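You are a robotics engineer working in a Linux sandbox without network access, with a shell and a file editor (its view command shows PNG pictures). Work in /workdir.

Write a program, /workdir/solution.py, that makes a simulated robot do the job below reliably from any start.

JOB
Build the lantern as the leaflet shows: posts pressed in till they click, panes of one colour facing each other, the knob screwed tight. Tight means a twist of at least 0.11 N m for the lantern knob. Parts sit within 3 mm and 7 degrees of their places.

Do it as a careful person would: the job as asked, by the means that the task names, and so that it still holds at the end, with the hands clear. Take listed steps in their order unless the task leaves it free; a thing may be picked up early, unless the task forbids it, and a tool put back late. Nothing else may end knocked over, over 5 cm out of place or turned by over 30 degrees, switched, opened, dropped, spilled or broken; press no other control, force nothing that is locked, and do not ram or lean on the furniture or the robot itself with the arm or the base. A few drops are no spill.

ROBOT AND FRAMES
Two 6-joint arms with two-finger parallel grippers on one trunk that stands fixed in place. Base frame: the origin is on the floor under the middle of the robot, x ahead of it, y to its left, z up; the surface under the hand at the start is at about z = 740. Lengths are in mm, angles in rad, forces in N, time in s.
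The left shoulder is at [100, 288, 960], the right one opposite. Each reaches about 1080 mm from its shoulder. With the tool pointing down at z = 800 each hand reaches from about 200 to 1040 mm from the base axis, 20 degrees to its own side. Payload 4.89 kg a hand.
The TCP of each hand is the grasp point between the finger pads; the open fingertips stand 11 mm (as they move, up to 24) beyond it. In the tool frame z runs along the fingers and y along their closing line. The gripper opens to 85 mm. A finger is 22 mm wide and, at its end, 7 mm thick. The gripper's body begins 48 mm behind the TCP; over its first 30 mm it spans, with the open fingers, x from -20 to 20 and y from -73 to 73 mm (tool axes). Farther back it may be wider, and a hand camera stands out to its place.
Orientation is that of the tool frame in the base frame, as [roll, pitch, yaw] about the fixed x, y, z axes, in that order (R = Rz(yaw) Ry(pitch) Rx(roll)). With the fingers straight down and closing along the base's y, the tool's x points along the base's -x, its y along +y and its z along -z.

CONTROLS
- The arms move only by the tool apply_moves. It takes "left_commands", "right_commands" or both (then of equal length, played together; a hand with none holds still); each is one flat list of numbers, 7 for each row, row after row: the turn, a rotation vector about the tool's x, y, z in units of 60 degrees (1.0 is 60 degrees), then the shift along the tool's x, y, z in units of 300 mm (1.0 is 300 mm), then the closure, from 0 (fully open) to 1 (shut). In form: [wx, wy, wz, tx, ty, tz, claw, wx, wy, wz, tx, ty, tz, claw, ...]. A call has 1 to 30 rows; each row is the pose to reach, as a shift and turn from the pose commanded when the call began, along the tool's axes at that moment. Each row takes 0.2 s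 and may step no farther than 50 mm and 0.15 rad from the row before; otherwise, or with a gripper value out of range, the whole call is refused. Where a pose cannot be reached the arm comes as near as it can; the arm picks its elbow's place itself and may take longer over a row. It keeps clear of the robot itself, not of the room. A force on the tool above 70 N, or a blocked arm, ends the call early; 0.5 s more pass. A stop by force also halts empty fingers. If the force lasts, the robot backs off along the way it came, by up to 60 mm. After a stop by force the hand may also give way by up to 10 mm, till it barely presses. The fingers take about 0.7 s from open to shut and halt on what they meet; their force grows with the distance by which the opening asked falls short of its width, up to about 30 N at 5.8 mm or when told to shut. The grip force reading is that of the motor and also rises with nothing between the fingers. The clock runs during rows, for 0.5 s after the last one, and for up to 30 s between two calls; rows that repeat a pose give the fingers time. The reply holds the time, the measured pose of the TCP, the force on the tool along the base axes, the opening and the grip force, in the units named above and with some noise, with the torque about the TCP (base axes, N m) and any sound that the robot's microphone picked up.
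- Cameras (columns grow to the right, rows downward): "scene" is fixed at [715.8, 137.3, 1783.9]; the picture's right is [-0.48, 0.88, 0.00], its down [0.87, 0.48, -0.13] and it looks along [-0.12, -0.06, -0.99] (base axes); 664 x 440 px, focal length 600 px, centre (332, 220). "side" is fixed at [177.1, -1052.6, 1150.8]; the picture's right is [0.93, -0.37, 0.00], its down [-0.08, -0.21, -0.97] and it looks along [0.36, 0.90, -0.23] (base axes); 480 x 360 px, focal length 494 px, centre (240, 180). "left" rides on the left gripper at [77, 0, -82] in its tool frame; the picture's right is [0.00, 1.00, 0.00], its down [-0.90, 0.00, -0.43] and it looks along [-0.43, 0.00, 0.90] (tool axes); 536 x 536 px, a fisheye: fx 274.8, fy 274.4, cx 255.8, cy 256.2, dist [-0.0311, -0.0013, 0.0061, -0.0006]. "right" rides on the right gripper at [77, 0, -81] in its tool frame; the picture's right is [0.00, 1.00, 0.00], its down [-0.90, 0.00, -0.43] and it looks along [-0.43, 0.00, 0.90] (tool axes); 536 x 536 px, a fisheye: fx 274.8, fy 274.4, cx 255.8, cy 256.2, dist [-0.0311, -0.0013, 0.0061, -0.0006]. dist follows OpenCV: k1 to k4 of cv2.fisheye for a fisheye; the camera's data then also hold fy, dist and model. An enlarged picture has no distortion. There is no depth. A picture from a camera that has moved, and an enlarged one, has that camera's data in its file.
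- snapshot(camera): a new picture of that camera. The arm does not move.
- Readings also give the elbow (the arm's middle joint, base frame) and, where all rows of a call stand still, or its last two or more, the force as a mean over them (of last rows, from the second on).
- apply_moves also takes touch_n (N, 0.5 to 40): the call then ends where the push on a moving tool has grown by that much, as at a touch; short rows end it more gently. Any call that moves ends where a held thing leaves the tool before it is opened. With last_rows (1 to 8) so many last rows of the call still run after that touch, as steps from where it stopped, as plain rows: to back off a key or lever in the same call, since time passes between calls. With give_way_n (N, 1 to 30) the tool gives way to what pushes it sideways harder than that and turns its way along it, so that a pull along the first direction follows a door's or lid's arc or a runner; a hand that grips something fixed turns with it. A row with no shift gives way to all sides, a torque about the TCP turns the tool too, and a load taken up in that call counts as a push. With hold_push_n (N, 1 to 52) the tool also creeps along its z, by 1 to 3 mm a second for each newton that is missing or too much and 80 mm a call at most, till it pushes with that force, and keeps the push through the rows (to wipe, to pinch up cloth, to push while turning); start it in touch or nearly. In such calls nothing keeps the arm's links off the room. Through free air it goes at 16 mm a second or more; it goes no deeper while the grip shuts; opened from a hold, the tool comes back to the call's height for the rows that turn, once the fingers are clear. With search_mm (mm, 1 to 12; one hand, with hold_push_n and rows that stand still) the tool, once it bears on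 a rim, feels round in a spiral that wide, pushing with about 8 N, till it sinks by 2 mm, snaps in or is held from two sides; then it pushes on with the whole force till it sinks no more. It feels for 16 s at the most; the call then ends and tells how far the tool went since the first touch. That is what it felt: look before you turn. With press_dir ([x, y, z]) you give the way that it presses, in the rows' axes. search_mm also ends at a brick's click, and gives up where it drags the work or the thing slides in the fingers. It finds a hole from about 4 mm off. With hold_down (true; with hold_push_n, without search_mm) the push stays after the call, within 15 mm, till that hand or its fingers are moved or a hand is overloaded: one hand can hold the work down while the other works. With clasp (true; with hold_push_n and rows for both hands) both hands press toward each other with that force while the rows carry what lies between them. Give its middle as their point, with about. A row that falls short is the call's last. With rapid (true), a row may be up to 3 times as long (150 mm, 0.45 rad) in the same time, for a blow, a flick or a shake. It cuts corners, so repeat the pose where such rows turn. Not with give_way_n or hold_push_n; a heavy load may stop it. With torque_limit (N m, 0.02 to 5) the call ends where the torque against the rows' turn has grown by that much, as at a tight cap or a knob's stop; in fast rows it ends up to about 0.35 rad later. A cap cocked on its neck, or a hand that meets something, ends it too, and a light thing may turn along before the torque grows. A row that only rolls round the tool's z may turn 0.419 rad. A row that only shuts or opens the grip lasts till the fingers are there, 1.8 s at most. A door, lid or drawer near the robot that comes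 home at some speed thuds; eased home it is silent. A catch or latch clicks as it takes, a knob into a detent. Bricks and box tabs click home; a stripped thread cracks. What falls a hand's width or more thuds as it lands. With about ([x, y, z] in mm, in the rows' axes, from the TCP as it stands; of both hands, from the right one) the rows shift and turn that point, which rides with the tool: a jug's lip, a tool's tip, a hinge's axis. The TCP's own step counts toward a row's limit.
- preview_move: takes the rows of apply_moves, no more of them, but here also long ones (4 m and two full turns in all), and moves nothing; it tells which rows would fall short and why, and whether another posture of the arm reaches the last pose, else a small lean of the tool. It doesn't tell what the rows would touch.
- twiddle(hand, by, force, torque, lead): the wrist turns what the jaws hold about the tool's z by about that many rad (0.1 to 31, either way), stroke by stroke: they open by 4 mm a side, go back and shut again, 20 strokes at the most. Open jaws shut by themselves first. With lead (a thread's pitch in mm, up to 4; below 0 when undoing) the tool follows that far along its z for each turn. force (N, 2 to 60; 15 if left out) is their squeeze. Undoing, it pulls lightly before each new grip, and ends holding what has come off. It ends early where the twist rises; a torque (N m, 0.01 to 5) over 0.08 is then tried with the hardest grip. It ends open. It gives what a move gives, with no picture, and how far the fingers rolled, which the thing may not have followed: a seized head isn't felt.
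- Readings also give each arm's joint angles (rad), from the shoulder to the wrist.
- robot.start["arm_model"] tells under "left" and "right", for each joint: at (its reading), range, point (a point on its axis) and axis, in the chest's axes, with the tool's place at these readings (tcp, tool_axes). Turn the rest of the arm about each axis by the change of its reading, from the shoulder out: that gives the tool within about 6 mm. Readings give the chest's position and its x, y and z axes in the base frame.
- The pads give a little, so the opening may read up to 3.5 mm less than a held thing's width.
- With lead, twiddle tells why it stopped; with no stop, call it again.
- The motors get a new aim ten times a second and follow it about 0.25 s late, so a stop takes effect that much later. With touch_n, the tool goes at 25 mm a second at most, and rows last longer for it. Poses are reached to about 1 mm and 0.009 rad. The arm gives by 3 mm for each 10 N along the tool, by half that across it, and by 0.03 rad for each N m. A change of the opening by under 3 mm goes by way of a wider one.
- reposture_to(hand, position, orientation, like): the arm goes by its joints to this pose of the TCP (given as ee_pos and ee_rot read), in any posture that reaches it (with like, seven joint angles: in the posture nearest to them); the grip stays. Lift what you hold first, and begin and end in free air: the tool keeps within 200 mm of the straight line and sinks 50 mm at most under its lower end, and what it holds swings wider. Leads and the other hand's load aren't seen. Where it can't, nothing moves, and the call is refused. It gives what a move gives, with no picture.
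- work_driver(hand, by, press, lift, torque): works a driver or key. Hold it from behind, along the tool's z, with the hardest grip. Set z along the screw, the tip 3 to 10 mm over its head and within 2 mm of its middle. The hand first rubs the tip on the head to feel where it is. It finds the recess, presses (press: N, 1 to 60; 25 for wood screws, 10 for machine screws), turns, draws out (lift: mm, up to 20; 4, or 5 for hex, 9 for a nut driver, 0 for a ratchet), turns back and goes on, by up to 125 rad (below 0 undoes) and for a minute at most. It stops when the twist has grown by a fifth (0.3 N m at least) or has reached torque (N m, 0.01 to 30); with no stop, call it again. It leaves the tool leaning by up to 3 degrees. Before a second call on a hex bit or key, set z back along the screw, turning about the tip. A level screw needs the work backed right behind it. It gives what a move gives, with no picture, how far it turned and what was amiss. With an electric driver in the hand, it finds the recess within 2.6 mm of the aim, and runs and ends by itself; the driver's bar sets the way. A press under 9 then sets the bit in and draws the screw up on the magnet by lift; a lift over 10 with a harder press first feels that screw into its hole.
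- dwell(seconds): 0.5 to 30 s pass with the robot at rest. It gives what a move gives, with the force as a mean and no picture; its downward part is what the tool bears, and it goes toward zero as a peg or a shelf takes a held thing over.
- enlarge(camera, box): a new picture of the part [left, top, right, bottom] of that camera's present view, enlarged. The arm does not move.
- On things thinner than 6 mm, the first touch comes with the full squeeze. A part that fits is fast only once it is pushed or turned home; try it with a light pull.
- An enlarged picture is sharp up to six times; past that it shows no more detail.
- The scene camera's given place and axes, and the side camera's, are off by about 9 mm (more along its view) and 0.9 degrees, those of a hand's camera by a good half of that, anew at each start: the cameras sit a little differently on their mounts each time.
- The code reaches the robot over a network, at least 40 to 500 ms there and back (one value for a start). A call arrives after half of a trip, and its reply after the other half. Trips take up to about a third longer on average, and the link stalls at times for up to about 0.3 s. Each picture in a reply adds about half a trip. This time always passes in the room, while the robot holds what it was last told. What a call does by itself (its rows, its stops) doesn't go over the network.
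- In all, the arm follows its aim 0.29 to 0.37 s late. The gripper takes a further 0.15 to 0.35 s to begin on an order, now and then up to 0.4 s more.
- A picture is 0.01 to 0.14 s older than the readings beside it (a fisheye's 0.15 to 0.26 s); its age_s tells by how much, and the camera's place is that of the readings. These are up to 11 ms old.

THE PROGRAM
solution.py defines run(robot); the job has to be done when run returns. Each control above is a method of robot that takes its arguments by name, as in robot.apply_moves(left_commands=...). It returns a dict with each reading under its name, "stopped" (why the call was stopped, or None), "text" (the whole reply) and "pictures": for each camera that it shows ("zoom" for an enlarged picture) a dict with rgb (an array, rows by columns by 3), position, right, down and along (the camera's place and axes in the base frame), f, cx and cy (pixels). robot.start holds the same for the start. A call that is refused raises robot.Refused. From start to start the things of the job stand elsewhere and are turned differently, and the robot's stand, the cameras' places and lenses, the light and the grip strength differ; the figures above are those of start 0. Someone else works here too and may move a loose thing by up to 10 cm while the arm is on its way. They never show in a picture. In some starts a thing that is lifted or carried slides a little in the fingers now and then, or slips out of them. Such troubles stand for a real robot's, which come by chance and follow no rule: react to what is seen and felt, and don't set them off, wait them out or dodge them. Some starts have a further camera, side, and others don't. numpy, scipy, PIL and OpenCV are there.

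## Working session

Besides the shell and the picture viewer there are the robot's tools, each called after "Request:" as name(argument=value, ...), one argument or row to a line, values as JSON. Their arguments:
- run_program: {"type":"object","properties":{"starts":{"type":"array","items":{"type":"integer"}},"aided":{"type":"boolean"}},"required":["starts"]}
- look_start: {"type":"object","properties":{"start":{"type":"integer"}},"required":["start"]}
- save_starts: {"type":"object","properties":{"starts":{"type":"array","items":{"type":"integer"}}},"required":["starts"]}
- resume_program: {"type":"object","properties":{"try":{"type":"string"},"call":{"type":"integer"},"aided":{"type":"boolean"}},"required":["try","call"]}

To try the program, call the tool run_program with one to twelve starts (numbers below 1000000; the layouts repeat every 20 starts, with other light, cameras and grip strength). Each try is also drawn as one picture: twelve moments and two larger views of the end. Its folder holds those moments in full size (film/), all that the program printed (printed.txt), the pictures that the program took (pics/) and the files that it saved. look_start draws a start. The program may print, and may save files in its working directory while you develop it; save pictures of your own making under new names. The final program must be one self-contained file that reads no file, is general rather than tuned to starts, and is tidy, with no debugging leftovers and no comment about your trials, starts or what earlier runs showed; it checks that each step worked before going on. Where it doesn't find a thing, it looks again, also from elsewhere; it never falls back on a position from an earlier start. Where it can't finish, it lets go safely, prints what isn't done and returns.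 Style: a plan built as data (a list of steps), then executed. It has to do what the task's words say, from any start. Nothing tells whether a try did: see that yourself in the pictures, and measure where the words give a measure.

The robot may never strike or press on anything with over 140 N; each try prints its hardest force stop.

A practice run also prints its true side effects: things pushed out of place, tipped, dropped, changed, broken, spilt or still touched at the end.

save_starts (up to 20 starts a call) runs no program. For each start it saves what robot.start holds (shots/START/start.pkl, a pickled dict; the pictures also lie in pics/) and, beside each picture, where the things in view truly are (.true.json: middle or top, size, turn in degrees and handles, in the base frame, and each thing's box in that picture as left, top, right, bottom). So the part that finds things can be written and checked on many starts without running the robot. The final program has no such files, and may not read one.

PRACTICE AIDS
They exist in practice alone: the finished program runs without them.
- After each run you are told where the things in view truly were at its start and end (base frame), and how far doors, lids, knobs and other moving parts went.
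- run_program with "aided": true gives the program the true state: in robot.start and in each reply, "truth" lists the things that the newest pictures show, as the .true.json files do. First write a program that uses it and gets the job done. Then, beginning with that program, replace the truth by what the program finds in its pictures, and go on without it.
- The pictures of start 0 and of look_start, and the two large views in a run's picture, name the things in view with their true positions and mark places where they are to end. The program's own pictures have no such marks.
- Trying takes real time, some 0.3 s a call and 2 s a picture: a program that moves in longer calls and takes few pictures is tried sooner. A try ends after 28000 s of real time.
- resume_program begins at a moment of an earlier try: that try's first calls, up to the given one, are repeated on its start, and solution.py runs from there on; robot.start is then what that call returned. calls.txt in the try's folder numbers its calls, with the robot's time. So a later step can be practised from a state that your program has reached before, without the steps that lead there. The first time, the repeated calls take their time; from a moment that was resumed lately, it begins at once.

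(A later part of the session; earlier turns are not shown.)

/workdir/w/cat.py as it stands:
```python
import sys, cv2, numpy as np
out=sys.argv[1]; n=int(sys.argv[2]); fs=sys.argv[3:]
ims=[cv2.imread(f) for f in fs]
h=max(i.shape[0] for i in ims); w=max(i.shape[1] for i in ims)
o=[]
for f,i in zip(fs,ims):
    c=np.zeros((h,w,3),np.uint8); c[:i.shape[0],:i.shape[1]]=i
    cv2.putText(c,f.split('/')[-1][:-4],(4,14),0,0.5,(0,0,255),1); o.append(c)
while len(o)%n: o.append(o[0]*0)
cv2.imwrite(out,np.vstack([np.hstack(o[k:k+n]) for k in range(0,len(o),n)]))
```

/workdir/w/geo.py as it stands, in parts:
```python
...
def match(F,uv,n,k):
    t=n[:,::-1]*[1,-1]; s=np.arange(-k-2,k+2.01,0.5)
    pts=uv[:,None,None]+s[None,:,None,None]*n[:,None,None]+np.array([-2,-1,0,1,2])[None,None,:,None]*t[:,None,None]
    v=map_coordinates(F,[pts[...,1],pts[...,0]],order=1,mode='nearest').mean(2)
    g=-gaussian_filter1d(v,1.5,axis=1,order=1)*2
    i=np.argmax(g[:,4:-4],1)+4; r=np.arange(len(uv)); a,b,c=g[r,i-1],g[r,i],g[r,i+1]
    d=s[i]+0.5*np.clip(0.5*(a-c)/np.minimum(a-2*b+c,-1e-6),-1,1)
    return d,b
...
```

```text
start 10: the program ran to its end; ended at 116 s after 73 calls; force stops 0; side effects: lantern post is still touched; picture: runs/007_start10/film.png
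truly, at the start (base frame, mm): lantern base middle [571.0, -90.0, 755.0], turned -83.0 degrees; candle dish middle [407.0, -37.0, 748.0], turned 64.0 degrees; beeswax candle middle [418.0, -141.0, 769.0], turned -94.0 degrees; orange pane middle [537.0, 231.0, 794.0], turned -102.0 degrees; orange pane middle [627.0, 212.0, 794.0], turned -102.0 degrees; green pane middle [582.0, 222.0, 794.0], turned -102.0 degrees; green pane middle [672.0, 203.0, 794.0], turned -102.0 degrees; lantern frame middle [692.0, -301.0, 746.0], turned 88.0 degrees; lantern hood middle [525.0, -295.0, 769.0], turned -97.0 degrees; lantern post middle [543.0, 97.0, 806.0], turned -90.0 degrees; lantern post middle [589.0, 96.0, 806.0], turned -90.0 degrees; lantern post middle [635.0, 96.0, 806.0], turned -90.0 degrees; lantern post middle [681.0, 96.0, 806.0], turned -90.0 degrees; lantern knob middle [766.0, -11.0, 754.0], turned -146.0 degrees; pane holder middle [605.0, 217.0, 752.0], turned -12.0 degrees; post holder middle [612.0, 96.0, 748.0], turned 0.0 degrees
truly, at the end (base frame, mm): lantern base middle [571.0, -90.0, 755.0], turned -83.0 degrees; candle dish middle [572.0, -90.0, 774.0], turned 69.0 degrees; beeswax candle middle [572.0, -90.0, 799.0], turned -91.0 degrees; orange pane middle [537.0, 231.0, 794.0], turned -102.0 degrees; orange pane middle [627.0, 212.0, 794.0], turned -102.0 degrees; green pane middle [582.0, 222.0, 794.0], turned -102.0 degrees; green pane middle [672.0, 203.0, 794.0], turned -102.0 degrees; lantern frame middle [692.0, -301.0, 746.0], turned 88.0 degrees; lantern hood middle [525.0, -295.0, 769.0], turned -97.0 degrees; lantern post middle [625.0, -132.0, 816.0], turned -83.0 degrees; lantern post middle [529.0, -144.0, 816.0],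 turned -83.0 degrees; lantern post middle [636.0, 96.0, 806.0], turned -90.0 degrees; lantern post middle [682.0, 96.0, 806.0], turned -91.0 degrees; lantern knob middle [766.0, -11.0, 754.0], turned -146.0 degrees; post holder middle [613.0, 97.0, 748.0], turned 0.0 degrees; carousel vane middle [488.0, -473.0, 763.0], turned 90.0 degrees
row 4 (right hand): the force on the tool changed by as much as was asked; the commanded pose now l']
     held candle down (want 817.0) lantern base [ 2.  -0.4 63.3] tilt 0 dyaw -0.1
     held candle down (want 817.0) candle dish [ 1.  -0.4 44.3] tilt 0 dyaw -28.1
     held candle down (want 817.0) beeswax candle [-0.1 -0.4 18.3] tilt 0 dyaw -8.1
candle open 59.1 [573.1 -87.8 999.1] w 55.0 F [1.3 0.  0. ] ['the left forearm leant on something, up to 13 N', 'stops so far: 2']
post grip 73.2 [542.4  96.6 847.5] w 16.1 F [0.1 0.8 0.6] ['stops so far: 2']
     held post grip lantern post [-0.2 -0.2 40.5] tilt 0 dyaw 0.2
     held post grip lantern post [-46.1  -0.1  42. ] tilt 0 dyaw 0.2
     held lift lantern post [-0.6  0.  41. ] tilt 0 dyaw 0.2
post up 76.4 [ 542.    96.  1001.1] w 16.1 F [ 0.1  0.4 -0.4] ['stops so far: 2']
     held post up lantern post [-0.8  0.2 41.1] tilt 0 dyaw 0.2
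post carried 79.3 [ 625.3 -127.7 1002.7] w 16.1 F [ 0.6 -0.2  0. ] ['stops so far: 2']
     held post carried lantern post [-0.6 -0.4 40.7] tilt 1 dyaw 0.1
     held over lantern post [-0.5 -0.2 40.8] tilt 1 dyaw 0.1
post down (want 854.0) 87.1 [ 623.5 -131.7  856.6] w 16.1 F [-1.6  0.2  7.3] ['heard: snap', 'stops so far: 2']
     held post down (want 854.0) lantern post [-1.2  0.6 40.6] tilt 0 dyaw 0.1
post open 90.8 [ 622.6 -132.8 1003.6] w 33.7 F [-0.9  0.7 -0.6] ['stops so far: 2']
post grip 100.0 [587.2  97.1 847.9] w 15.8 F [-0.1  0.3  0.2] ['stops so far: 2']
     held post grip lantern post [-1.9 -0.  40.9] tilt 0 dyaw 0.2
     held post grip lantern post [-47.9  -0.9  41.8] tilt 0 dyaw 0.2
     held lift lantern post [-2.8 -0.5 43.6] tilt 0 dyaw 0.2
post up 103.1 [ 588.2   98.5 1003.3] w 15.8 F [ 0.9 -0.3 -0.6] ['stops so far: 2']
     held post up lantern post [-1.9 -0.4 43.3] tilt 0 dyaw 0.2
post carried 106.1 [ 532.3 -144.7 1000.8] w 15.8 F [0.  0.3 0.3] ['stops so far: 2']
     held post carried lantern post [-2.6  0.4 43.8] tilt 0 dyaw 0.1
     held over lantern post [-2.9 -0.3 43.6] tilt 0 dyaw 0.1
post down (want 854.0) 113.7 [ 527.3 -144.3  866. ] w 15.8 F [ 0.1  0.7 -0.9] ['stops so far: 2', 'stopped in row 4 (left hand): the force on the tool changed by as much as was asked; the commanded pose now li']
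     held post down (want 854.0) lantern post [-2.6 -0.1 43. ] tilt 0 dyaw 0.0
post again 115.4 [ 527.  -144.1  859.1] w 15.8 F [-1.8  2.2 13.8] ['heard: snap', 'stops so far: 2']
     held post again lantern post [-2.  -0.2 43.1] tilt 0 dyaw 0.1
GAVE UP

start 11: the program ran to its end; ended at 512 s after 234 calls; force stops 0; side effects: none; picture: runs/007_start11/film.png
truly, at the start (base frame, mm): lantern base middle [653.0, 43.0, 755.0], turned 1.0 degrees; candle dish middle [534.0, -1.0, 748.0], turned -27.0 degrees; beeswax candle middle [411.0, -257.0, 769.0], turned 57.0 degrees; orange pane middle [606.0, 281.0, 794.0], turned -67.0 degrees; orange pane middle [690.0, 318.0, 794.0], turned -67.0 degrees; green pane middle [648.0, 300.0, 794.0], turned -67.0 degrees; green pane middle [733.0, 336.0, 794.0], turned -67.0 degrees; lantern frame middle [695.0, -189.0, 746.0], turned -175.0 degrees; lantern hood middle [457.0, 138.0, 769.0], turned -36.0 degrees; lantern post middle [563.0, 176.0, 806.0], turned -90.0 degrees; lantern post middle [609.0, 175.0, 806.0], turned -90.0 degrees; lantern post middle [655.0, 175.0, 806.0], turned -90.0 degrees; lantern post middle [701.0, 175.0, 806.0], turned -90.0 degrees; lantern knob middle [397.0, -82.0, 754.0], turned 140.0 degrees; pane holder middle [669.0, 309.0, 752.0], turned 23.0 degrees; post holder middle [632.0, 175.0, 748.0], turned 0.0 degrees
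truly, at the end (base frame, mm): lantern base middle [652.0, 42.0, 755.0], turned 0.0 degrees; candle dish middle [653.0, 42.0, 774.0], turned -27.0 degrees; beeswax candle middle [654.0, 43.0, 799.0], turned 57.0 degrees; orange pane middle [652.0, -6.0, 815.0], turned 0.0 degrees; orange pane middle [652.0, 90.0, 815.0], turned 0.0 degrees; green pane middle [700.0, 42.0, 815.0], turned -90.0 degrees; green pane middle [604.0, 42.0, 815.0], turned -89.0 degrees; lantern frame middle [652.0, 42.0, 873.0], turned -179.0 degrees; lantern hood middle [652.0, 42.0, 900.0], turned 2.0 degrees; lantern post middle [701.0, -6.0, 816.0], turned -90.0 degrees; lantern post middle [605.0, -6.0, 816.0], turned -90.0 degrees; lantern post middle [700.0, 90.0, 816.0], turned -90.0 degrees; lantern post middle [604.0, 90.0, 816.0], turned -90.0 degrees; lantern knob middle [652.0, 42.0, 933.0], turned 145.0 degrees; post holder middle [631.0, 176.0, 748.0], turned 0.0 degrees; lantern leaflet middle [930.0, -36.0, 873.0], turned -91.0 degrees
.4  0.2 23. ] tilt 0 dyaw 0.2
     held over lantern frame [-0.1  1.5 59.2] tilt 0 dyaw 0.2
     held over lantern hood [ 1.1 -0.6 22.2] tilt 0 dyaw 0.2
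hood down (want 923.0) 316.1 [652.5  42.  922.7] w 31.8 F [-0.2 -0.2  1.6] ['stopped in row 4 (right hand): the force on the tool changed by as much as was asked; the commanded pose now l']
     held hood down (want 923.0) lantern frame [ 0.3  0.2 49.7] tilt 0 dyaw 0.2
     held hood down (want 923.0) lantern hood [ 0.4  0.1 22.7] tilt 0 dyaw 0.2
hood open 318.7 [ 650.3   43.2 1000.3] w 49.9 F [-0.4 -0.2 -0.3] 
knob grip 329.9 [395.8 -80.7 772.8] w 26.9 F [0.2 0.3 0.4] 
     held knob grip lantern knob [-1.2 -0.3 18.8] tilt 0 dyaw -39.3
     held lift lantern knob [-1.5 -0.5 18.9] tilt 0 dyaw -39.3
knob up 333.3 [ 394.9  -83.2 1019.3] w 26.9 F [ 0.4 -0.4 -0.8] 
     held knob up lantern knob [-1.1  0.1 18.3] tilt 0 dyaw -39.8
knob carried 335.6 [ 655.3   39.  1022.2] w 26.9 F [-0.7  0.2 -0.5] 
     held knob carried lantern knob [-1.6 -0.1 19.2] tilt 0 dyaw -39.9
     held over lantern knob [-1.1 -0.4 19.1] tilt 0 dyaw -39.8
knob down (want 949.5) 341.6 [651.6  42.3 959.3] w 26.9 F [ 0.   0.1 -1.9] ['stopped in row 3 (right hand): the force on the tool changed by as much as was asked; the commanded pose now l']
     held knob down (want 949.5) lantern hood [-1.2 -0.4 58.3] tilt 0 dyaw 0.2
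     held knob down (want 949.5) lantern knob [-1.3 -0.3 19.3] tilt 0 dyaw -39.8
knob again 342.7 [651.8  42.2 958.1] w 26.9 F [ 0.4 -0.3  0.7] ['stopped in row 3 (right hand): the force on the tool changed by as much as was asked; the commanded pose now l']
     held knob again lantern hood [-1.  -0.3 58.1] tilt 0 dyaw 0.2
     held knob again lantern knob [-1.1 -0.2 19.1] tilt 0 dyaw -39.8
twiddle 408.8 [652.2  42.  956.6] w 39.9 F [-0.9  0.4  0. ] ['fingers rolled: 17.802', 'strokes: 7']
     MOVED twiddle 408.8 lantern knob [653.0, 42.0, 939.0] -> [652.0, 42.0, 936.0] 141.0 -158.0 tilt 0 hand [652.2  42.  956.6]
[-0.01  0.    0.01]
twiddle 473.1 [652.8  42.9 954. ] w 40.4 F [ 0.1  0.4 -0.7] ['fingers rolled: 15.708', 'strokes: 6']
     MOVED twiddle 473.1 lantern knob [652.0, 42.0, 936.0] -> [653.0, 42.0, 934.0] -158.0 23.0 tilt 0 hand [652.8  42.9 954. ]
[-0.02 -0.01 -0.04]
twiddle 508.6 [652.1  41.4 953.6] w 40.4 F [-0.4  0.7  0.5] ['fingers rolled: 4.067', 'strokes: 4', 'stopped: the twist at the wrist rose to the torque asked for']
[0.   0.03 0.01]
knob open 511.5 [ 655.7   42.9 1048.6] w 50.4 F [-0.9  0.6 -0.3]
```

```bash
cd /workdir; for s in 0 1 2 3 4 5 6 7 8 9 10 11; do echo "== $s"; python3 - <<E
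import re
prev=None
for l in open('runs/007_start$s/printed.txt'):
    m=re.match(r'\s+held (.*?) (lantern \w+|\w+ pane|candle dish|beeswax candle) \[(.*)\] tilt (\d+) dyaw (.*)',l)
    if 'MOVED' in l and 'twiddle' not in l or 'leant' in l or 'thud' in l or 'left the' in l: print(l.strip()[:170])
    if not m: continue
    v=[float(x) for x in m[3].split()]
    if m[1].endswith('grip'):
        if abs(v[0])<20 and (abs(v[1])<20 or 'frame' in m[2]) and m[1].split()[0] in m[2]: prev=(m[2],v,float(m[5]))
        continue
    if prev and m[2]==prev[0] and abs(v[0])<20 and abs(v[1]-prev[1][1])<20:
        if max(abs(a-b) for a,b in zip(v,prev[1]))>2 or abs(float(m[5])-prev[2])>2 or int(m[4])>2: print('  slide',m[1],m[2],prev[1],v,'tilt',m[4],prev[2],m[5])
        prev=(m[2],v,float(m[5]))
E
done
```

```text
== 0
MOVED pane down (want 854.0) 150.9 lantern post [715.0, 59.0, 816.0] -> [715.0, 57.0, 816.0] -95.0 -96.0 tilt 0 hand [658.5 -33.3 853.1]
== 1
  slide dish down (want 794.0) candle dish [-0.8, 0.2, 21.1] [-0.5, 0.2, 21.1] tilt 3 38.0 37.0
  slide candle carried beeswax candle [0.6, 0.0, 18.3] [0.2, 0.8, 22.5] tilt 0 -35.0 -33.9
== 2
  slide lift beeswax candle [1.0, -0.1, 17.9] [0.5, -0.9, 34.3] tilt 2 -25.2 -27.2
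  slide candle carried beeswax candle [-0.2, -0.4, 33.7] [-0.3, -0.4, 34.4] tilt 2 -27.2 -31.1
== 3
  slide dish down (want 794.0) candle dish [-1.6, -0.7, 20.8] [-1.1, 0.0, 21.1] tilt 4 -11.9 -11.9
  slide dish again candle dish [-1.1, 0.0, 21.1] [-1.0, 0.0, 21.0] tilt 4 -11.9 -11.9
  slide candle again beeswax candle [0.6, 0.1, 16.4] [0.6, 0.0, 15.8] tilt 3 22.0 22.0
== 4
MOVED dish open 24.6 candle dish [691.0, -14.0, 777.0] -> [690.0, -14.0, 774.0] -122.0 -121.0 tilt 0 hand [691.9 -17.4 999.9]
  slide lift lantern post [-0.2, 0.4, 38.4] [0.4, 0.6, 58.7] tilt 1 0.1 0.1
== 5
== 6
MOVED post down (want 854.0) 96.5 lantern base [654.0, -55.0, 755.0] -> [652.0, -56.0, 758.0] -177.0 -177.0 tilt 2 hand [ 608.7 -105.2  859.9]
MOVED post down (want 854.0) 96.5 candle dish [654.0, -54.0, 774.0] -> [653.0, -55.0, 776.0] -78.0 -78.0 tilt 2 hand [ 608.7 -105.2  859.9]
MOVED post down (want 854.0) 96.5 beeswax candle [654.0, -54.0, 799.0] -> [654.0, -55.0, 802.0] -130.0 -130.0 tilt 2 hand [ 608.7 -105.2  859.9]
== 7
MOVED post down (want 854.0) 107.9 beeswax candle [341.0, 250.0, 799.0] -> [339.0, 250.0, 799.0] -41.0 -41.0 tilt 0 hand [381.3 302.9 855.5]
MOVED pane down (want 854.0) 158.2 lantern post [284.0, 293.0, 816.0] -> [284.0, 291.0, 816.0] -84.0 -83.0 tilt 0 hand [344.  202.1 853.6]
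MOVED pane grip 169.6 pane holder [544.0, 231.0, 752.0] -> [542.0, 231.0, 752.0] 10.0 10.0 tilt 0 hand [564.4 235.4 832.9]
== 8
  slide dish down (want 794.0) candle dish [0.4, 0.5, 19.3] [1.4, -0.0, 19.2] tilt 4 8.8 9.8
  slide hood up lantern hood [-0.3, 0.2, 22.4] [0.3, -0.1, 25.1] tilt 0 0.0 5.0
== 9
  slide dish down (want 794.0) candle dish [2.0, 0.1, 19.4] [1.7, -0.6, 20.2] tilt 4 28.2 28.2
MOVED dish open 27.4 candle dish [510.0, 41.0, 776.0] -> [511.0, 41.0, 774.0] 37.0 36.0 tilt 0 hand [509.6  41.7 998.5]
  slide pane carried orange pane [0.5, 0.6, 37.7] [-0.2, -0.3, 46.2] tilt 0 -0.0 -0.2
== 10
candle grip 41.5 [ 418.4 -139.7  788.1] w 39.7 F [-0.1  1.3  0.9] ['the left forearm leant on something, up to 11 N', 'stops so far: 2']
candle up 44.8 [ 416.7 -138.8  999.8] w 39.7 F [ 0.2  0.9 -0.5] ['the left forearm leant on something, up to 14 N', 'stops so far: 2']
candle carried 47.4 [ 568.1  -87.3 1000.2] w 39.7 F [ 0.   0.3 -0.5] ['the left forearm leant on something, up to 14 N', 'stops so far: 2']
  slide over beeswax candle [0.1, 0.2, 18.2] [0.3, -0.4, 18.7] tilt 0 -4.1 -8.1
candle down (want 817.0) 54.8 [572.8 -89.7 818.3] w 39.7 F [-0.6  0.9  0.2] ['the left forearm leant on something, up to 11 N', 'stops so far: 2', 'stopped in row 4 (righ
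candle open 59.1 [573.1 -87.8 999.1] w 55.0 F [1.3 0.  0. ] ['the left forearm leant on something, up to 13 N', 'stops so far: 2']
  slide lift lantern post [-1.9, -0.0, 40.9] [-2.8, -0.5, 43.6] tilt 0 0.2 0.2
== 11
MOVED pane grip 214.9 green pane [732.0, 336.0, 794.0] -> [734.0, 337.0, 794.0] -67.0 -67.0 tilt 0 hand [649.7 301.2 832.6]
MOVED pane grip 214.9 pane holder [668.0, 309.0, 752.0] -> [671.0, 310.0, 752.0] 23.0 23.0 tilt 0 hand [649.7 301.2 832.6]
```

View /workdir/runs/007_start11/film.png

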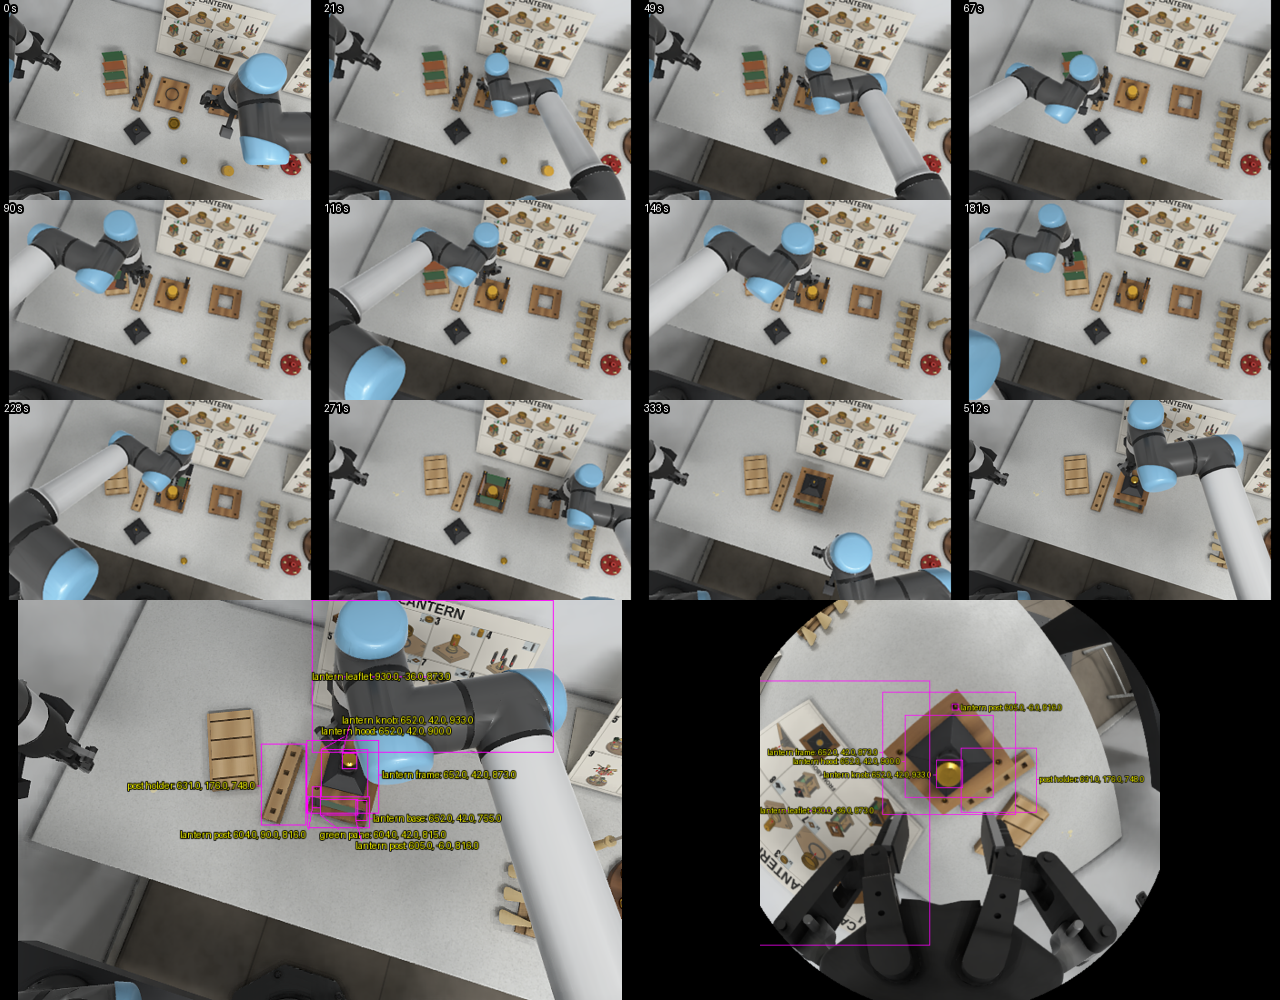

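```bash
cd /workdir; grep -v held runs/007_start10/printed.txt | head -5 | cut -c1-250; head -12 runs/007_start10/calls.txt; python3 w/cat.py w/a.png 2 runs/007_start10/film/0[0134]_*.png shots/10/pics/000_left.png shots/10/pics/000_side.png
```

```text
dish grip 13.3 [407.1 -36.6 768.2] w 49.8 F [-0.2 -0.2  0.1] ['stops so far: 1']
dish up 16.9 [ 411.6  -39.6 1002.8] w 49.8 F [ 0.6 -0.8 -0.6] ['stops so far: 1']
dish carried 18.6 [572.5 -88.2 998.2] w 49.8 F [ 0.1  0.2 -1.1] ['stops so far: 1']
dish down (want 794.0) 25.9 [570.9 -89.7 795.6] w 49.8 F [ 0.7  0.4 -1.1] ['stops so far: 1', 'stopped in row 3 (right hand): the force on the tool changed by as much as was asked; the commanded pose now l']
dish open 29.4 [ 569.4  -87.7 1000.6] w 61.9 F [ 0.2 -0.7 -0.2] ['stops so far: 1']
1 2.6 s apply_moves
2 3.7 s apply_moves
3 5.4 s apply_moves
4 7.4 s apply_moves
5 8.5 s apply_moves
6 9.5 s apply_moves
7 11.0 s apply_moves
8 13.3 s apply_moves
9 15.1 s apply_moves
10 16.9 s apply_moves
11 18.6 s apply_moves
12 20.5 s apply_moves
```

View /workdir/w/a.png

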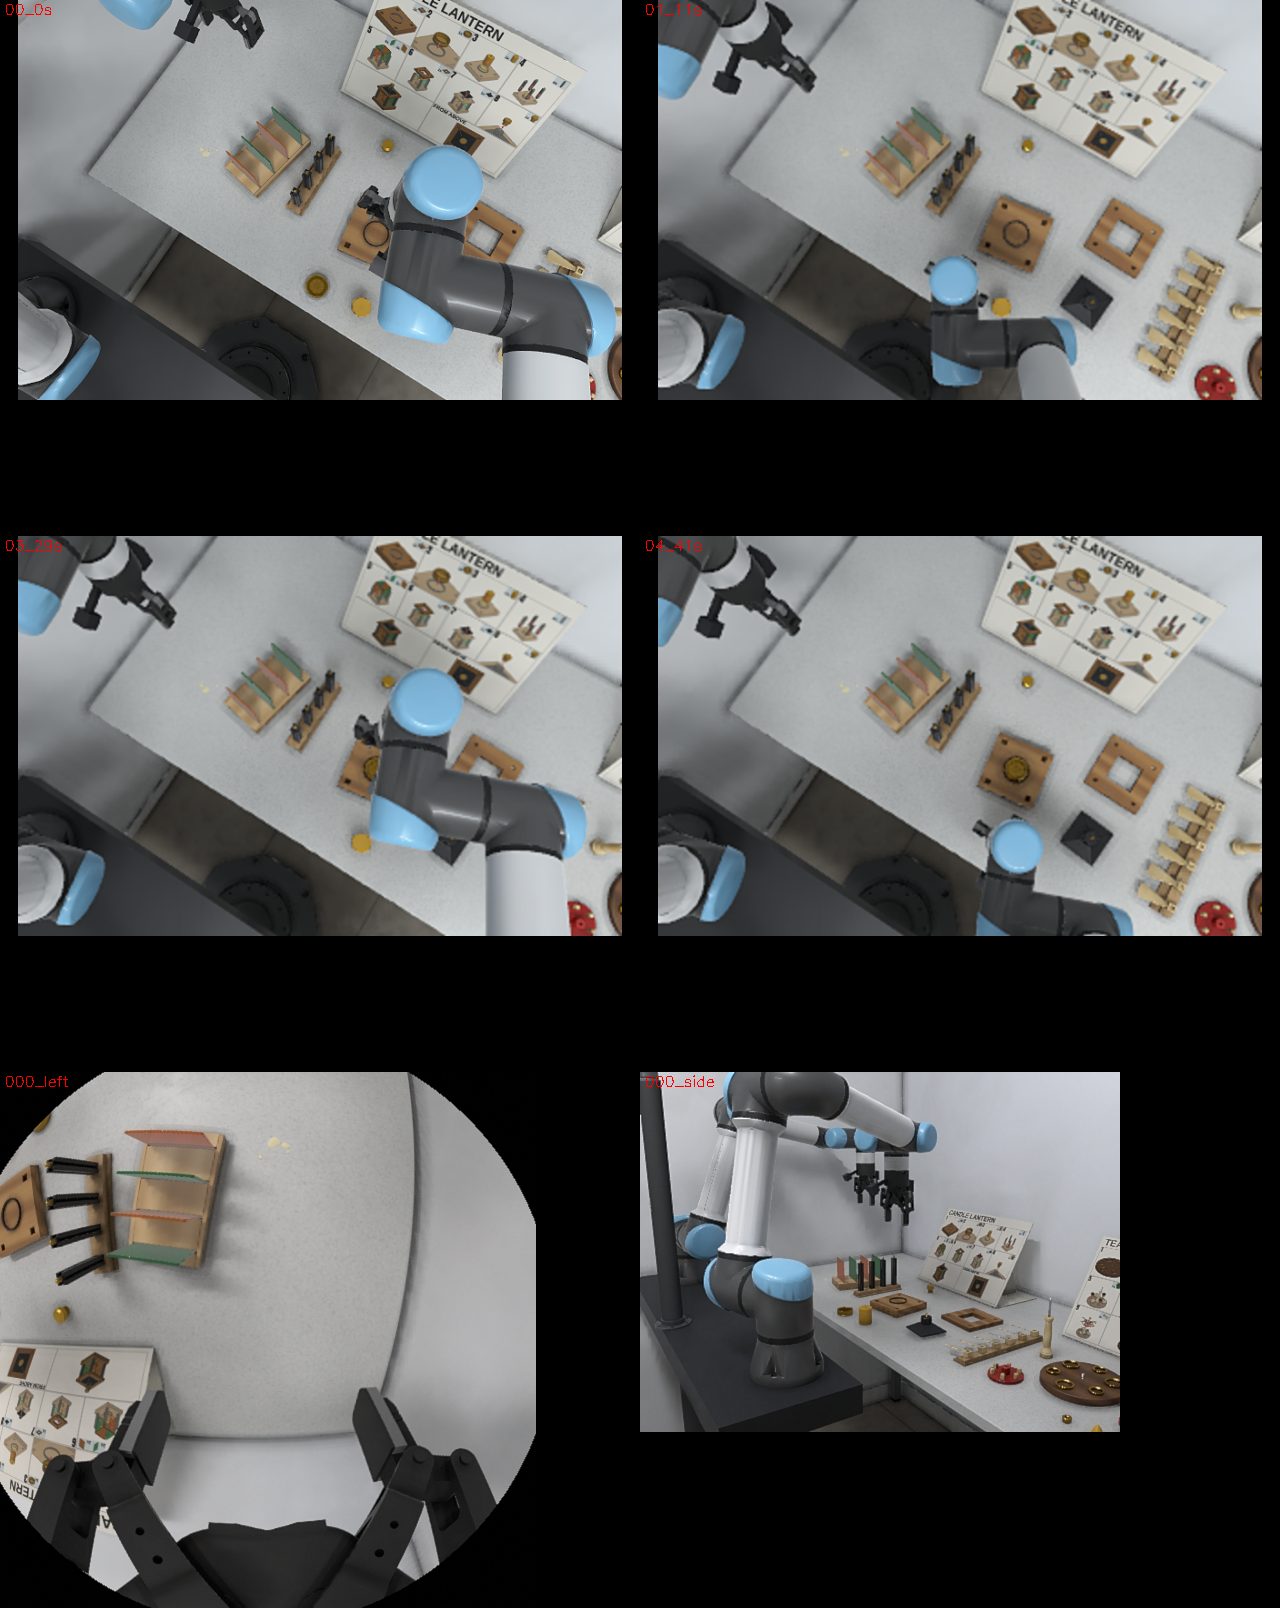

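```bash
cd /workdir; python3 - <<'E'
import pickle,cv2,numpy as np
D=pickle.load(open('runs/007_start11/views.pkl','rb'))
ims=[d[2]['rgb'][60:440,66:446,::-1] for d in D]
print([d[1] for d in D])
ims=[ims[i] for i in (0,1,2,3,6,7,8,9,10,11,12,5)]
cv2.imwrite('w/a.png',np.vstack([np.hstack(ims[i:i+4]) for i in (0,4,8)]))
E
```

```text
['dish over', 'candle over', 'post over', 'post over', 'post over', 'post over', 'pane over', 'pane over', 'pane over', 'pane over', 'frame over', 'hood over', 'knob over']
```

View /workdir/w/a.png

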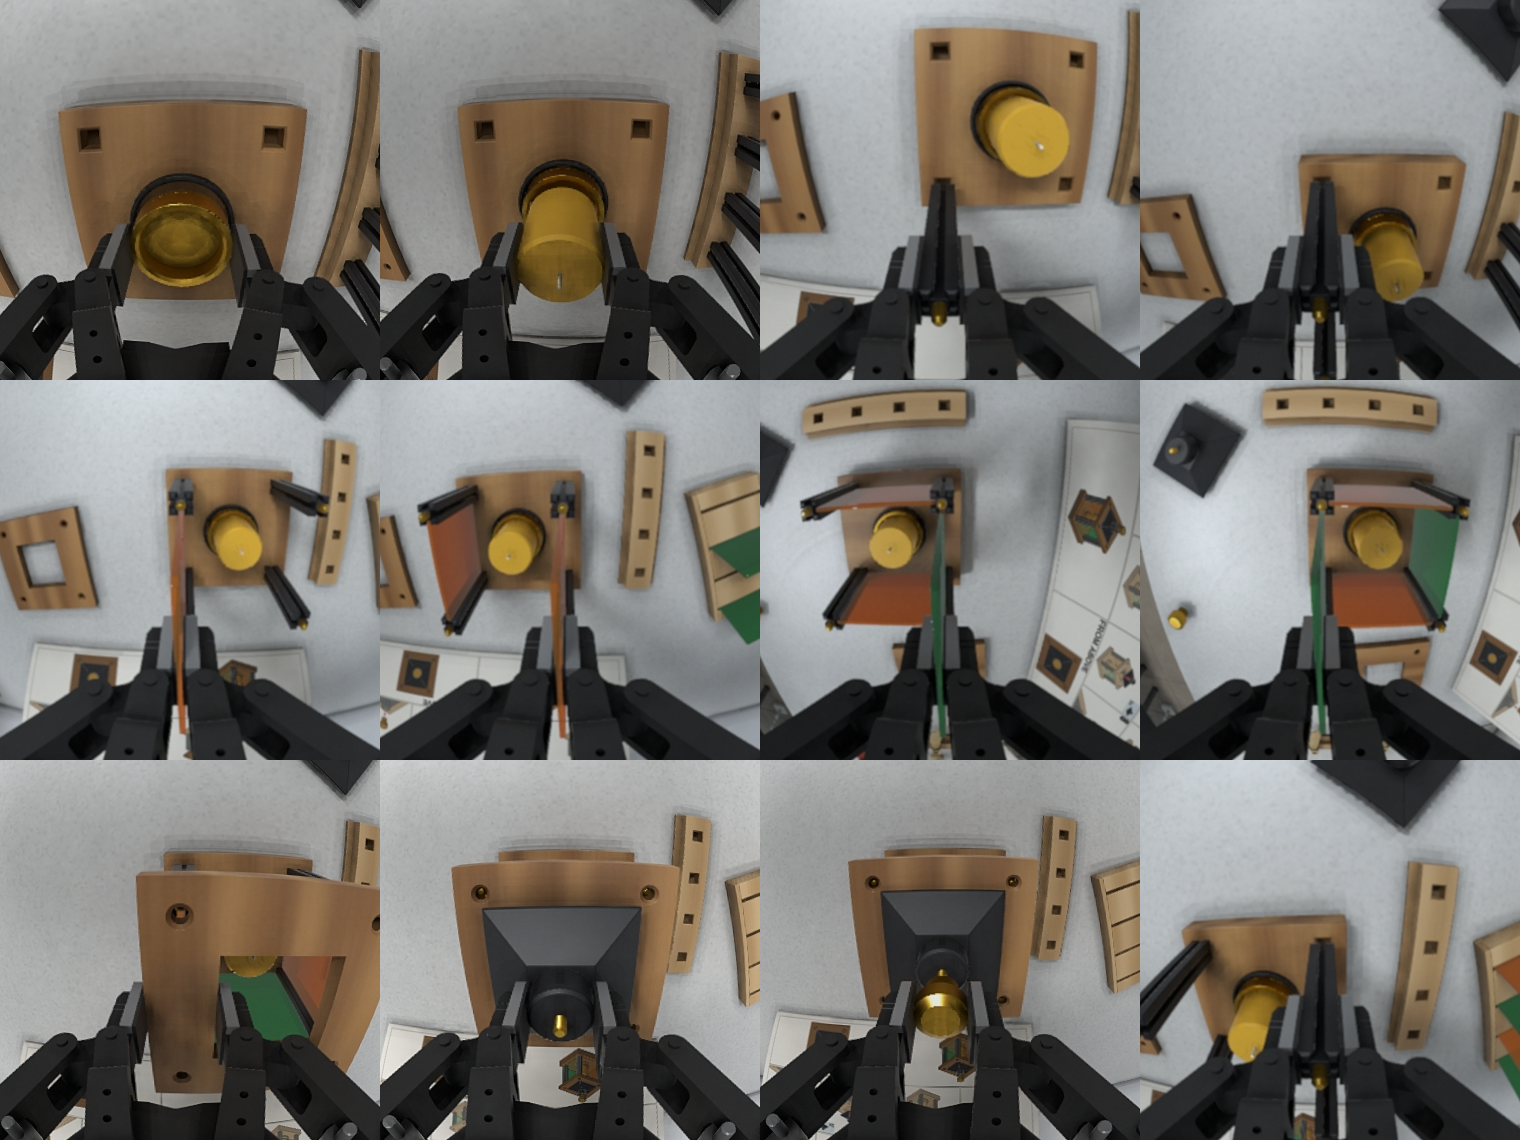

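```bash
cd /workdir; ls; ls w runs; cat w/explib.py; cat w/explib2.py
```

```text
pics
runs
shots
solution.py
start0
w
runs:
002_start1
003_start0
004_start0
005_start0
006_start0
006_start3
007_start0
007_start1
007_start10
007_start11
007_start2
007_start3
007_start4
007_start5
007_start6
007_start7
007_start8
007_start9

w:
a.png
b.png
cal0.pkl
cat.py
explib.py
explib2.py
geo.py
m_scene0.png
m_scene1.png
m_scene2.png
m_scene3.png
meas.py
mont.py
play.py
import numpy as np, time, pickle
from scipy.spatial.transform import Rotation as Rot
DOWN=np.diag([-1.,1,-1])
def rz(a): return Rot.from_rotvec([0,0,a]).as_matrix()
def ry(a): return Rot.from_rotvec([0,a,0]).as_matrix()
def rx(a): return Rot.from_rotvec([a,0,0]).as_matrix()
def down(yaw): return rz(yaw)@DOWN
class Arm:
    def __init__(s,robot,hand):
        s.r=robot; s.h=hand; s.claw=0.; s.last=robot.start; s.upd(robot.start)
    def upd(s,r):
        s.last=r
        s.p=np.array(r[s.h+'_ee_pos'],float); s.R=Rot.from_euler('xyz',r[s.h+'_ee_rot']).as_matrix()
        s.w=r[s.h+'_gripper_width']; s.f=np.array(r[s.h+'_wrist_force']); s.tq=np.array(r[s.h+'_ft_torque']); s.g=r[s.h+'_finger_force']
        return r
    def call(s,rows,**k):
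        return s.upd(s.r.apply_moves(**{s.h+'_commands':[float(x) for r in rows for x in r]},**k))
    def move(s,p,R=None,step=40,claw=None,hold=0,**k):
        if claw is not None: s.claw=claw
        R=s.R if R is None else R
        d=s.R.T@(np.array(p,float)-s.p); w=Rot.from_matrix(s.R.T@R).as_rotvec()
        n=int(max(1,np.ceil(np.linalg.norm(d)/step),np.ceil(np.linalg.norm(w)/0.14)))
        if n+hold>30:
            s.move(s.p+(np.array(p)-s.p)/2,s.R@Rot.from_rotvec(w/2).as_matrix(),step,**k)
            return s.move(p,R,step,hold=hold,**k)
        rows=[[*(w*i/n/(np.pi/3)),*(d*i/n/300),s.claw] for i in range(1,n+1)]
        rows+=[rows[-1]]*hold
        return s.call(rows,**k)
    def grip(s,claw):
        s.claw=claw
        return s.call([[0,0,0,0,0,0,claw]])
    def st(s,tag=''):
        e=Rot.from_matrix(s.R@DOWN.T).as_rotvec()
        print(tag,'t',s.last['t'],'p',s.p.round(1),'rot',np.degrees(e).round(2),'w',s.w,'g',s.g,'F',s.f,'T',s.tq,'stop',s.last['stopped'])
def truth(r):
    return r['truth']['things'] if isinstance(r['truth'],dict) else r['truth']
import cv2
def fproj(pic,P):
    d=np.atleast_2d(P)-pic['position']
    x,y,z=d@pic['right'],d@pic['down'],d@pic['along']
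    r=np.hypot(x,y)+1e-9; th=np.arctan2(r,z); k=pic['dist']
    td=th*(1+k[0]*th**2+k[1]*th**4+k[2]*th**6+k[3]*th**8)
    return np.c_[pic['cx']+pic['f']*td*x/r,pic['cy']+pic['fy']*td*y/r]
def campic(A):
    s=A.r.start; p=dict(s['pictures'][A.h])
    R0=Rot.from_euler('xyz',s[A.h+'_ee_rot']).as_matrix(); p0=np.array(s[A.h+'_ee_pos'])
    M=A.R@R0.T
    p['position']=A.p+M@(p['position']-p0)
    for k in ('right','down','along'): p[k]=M@p[k]
    return p
def zoom(A,c,half):
    c=np.array(c,float)
    P=c+np.array([[i,j,k] for i in(-1,1) for j in(-1,1) for k in(-1,1)])*half
    uv=fproj(campic(A),P); lo=uv.min(0); hi=uv.max(0); m=(lo+hi)/2; b=max(hi-lo)/2
    box=[int(max(0,m[0]-b)),int(max(0,m[1]-b)),int(min(536,m[0]+b)),int(min(536,m[1]+b))]
    return A.r.enlarge(camera=A.h,box=box)['pictures']['zoom']
def aim(p,h,yaw=0,tilt=0,roll=0,off=0.25):
    R=rz(yaw)@ry(tilt)@rx(roll)@DOWN
    cp=np.array([77,0,-81.]); ax=ry(off)@np.array([-0.43,0,0.903])
    return np.array(p)-R@(cp+ax*h),R
class Arm2(Arm):
    def __init__(s,robot,hand):
        Arm.__init__(s,robot,hand); s.pc=s.p.copy(); s.Rc=s.R.copy()
    def move(s,p,R=None,step=45,claw=None,hold=0,**k):
        if claw is not None: s.claw=claw
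        R=s.Rc if R is None else R; p=np.array(p,float)
        d=s.Rc.T@(p-s.pc); w=Rot.from_matrix(s.Rc.T@R).as_rotvec()
        n=int(max(1,np.ceil(np.linalg.norm(d)/step),np.ceil(np.linalg.norm(w)/0.14)))
        if n+hold>30:
            s.move(s.pc+(p-s.pc)/2,s.Rc@Rot.from_rotvec(w/2).as_matrix(),step,**k)
            if s.last['stopped']: return s.last
            return s.move(p,R,step,hold=hold,**k)
        rows=[[*(w*i/n/(np.pi/3)),*(d*i/n/300),s.claw] for i in range(1,n+1)]
        rows+=[rows[-1]]*hold
        r=s.call(rows,**k)
        if r['stopped'] or 'give_way_n' in k or 'hold_push_n' in k:
            s.pc=s.p.copy(); s.Rc=R if np.linalg.norm(w)<.02 else s.R.copy()
        else:
            s.pc=p; s.Rc=R@Rot.from_rotvec(.15*Rot.from_matrix(R.T@s.R).as_rotvec()).as_matrix()
        return r
    def fine(s,p,R,pt=0,n=3):
        p=np.array(p,float); s.move(p+[0,0,2],R); want=p+R@[0,0,pt]
        for i in range(n):
            e=s.p+s.R@[0,0,pt]-want
            if np.hypot(*e[:2])<.45: break
            s.move(s.pc-[e[0]*.8,e[1]*.8,.7])
```

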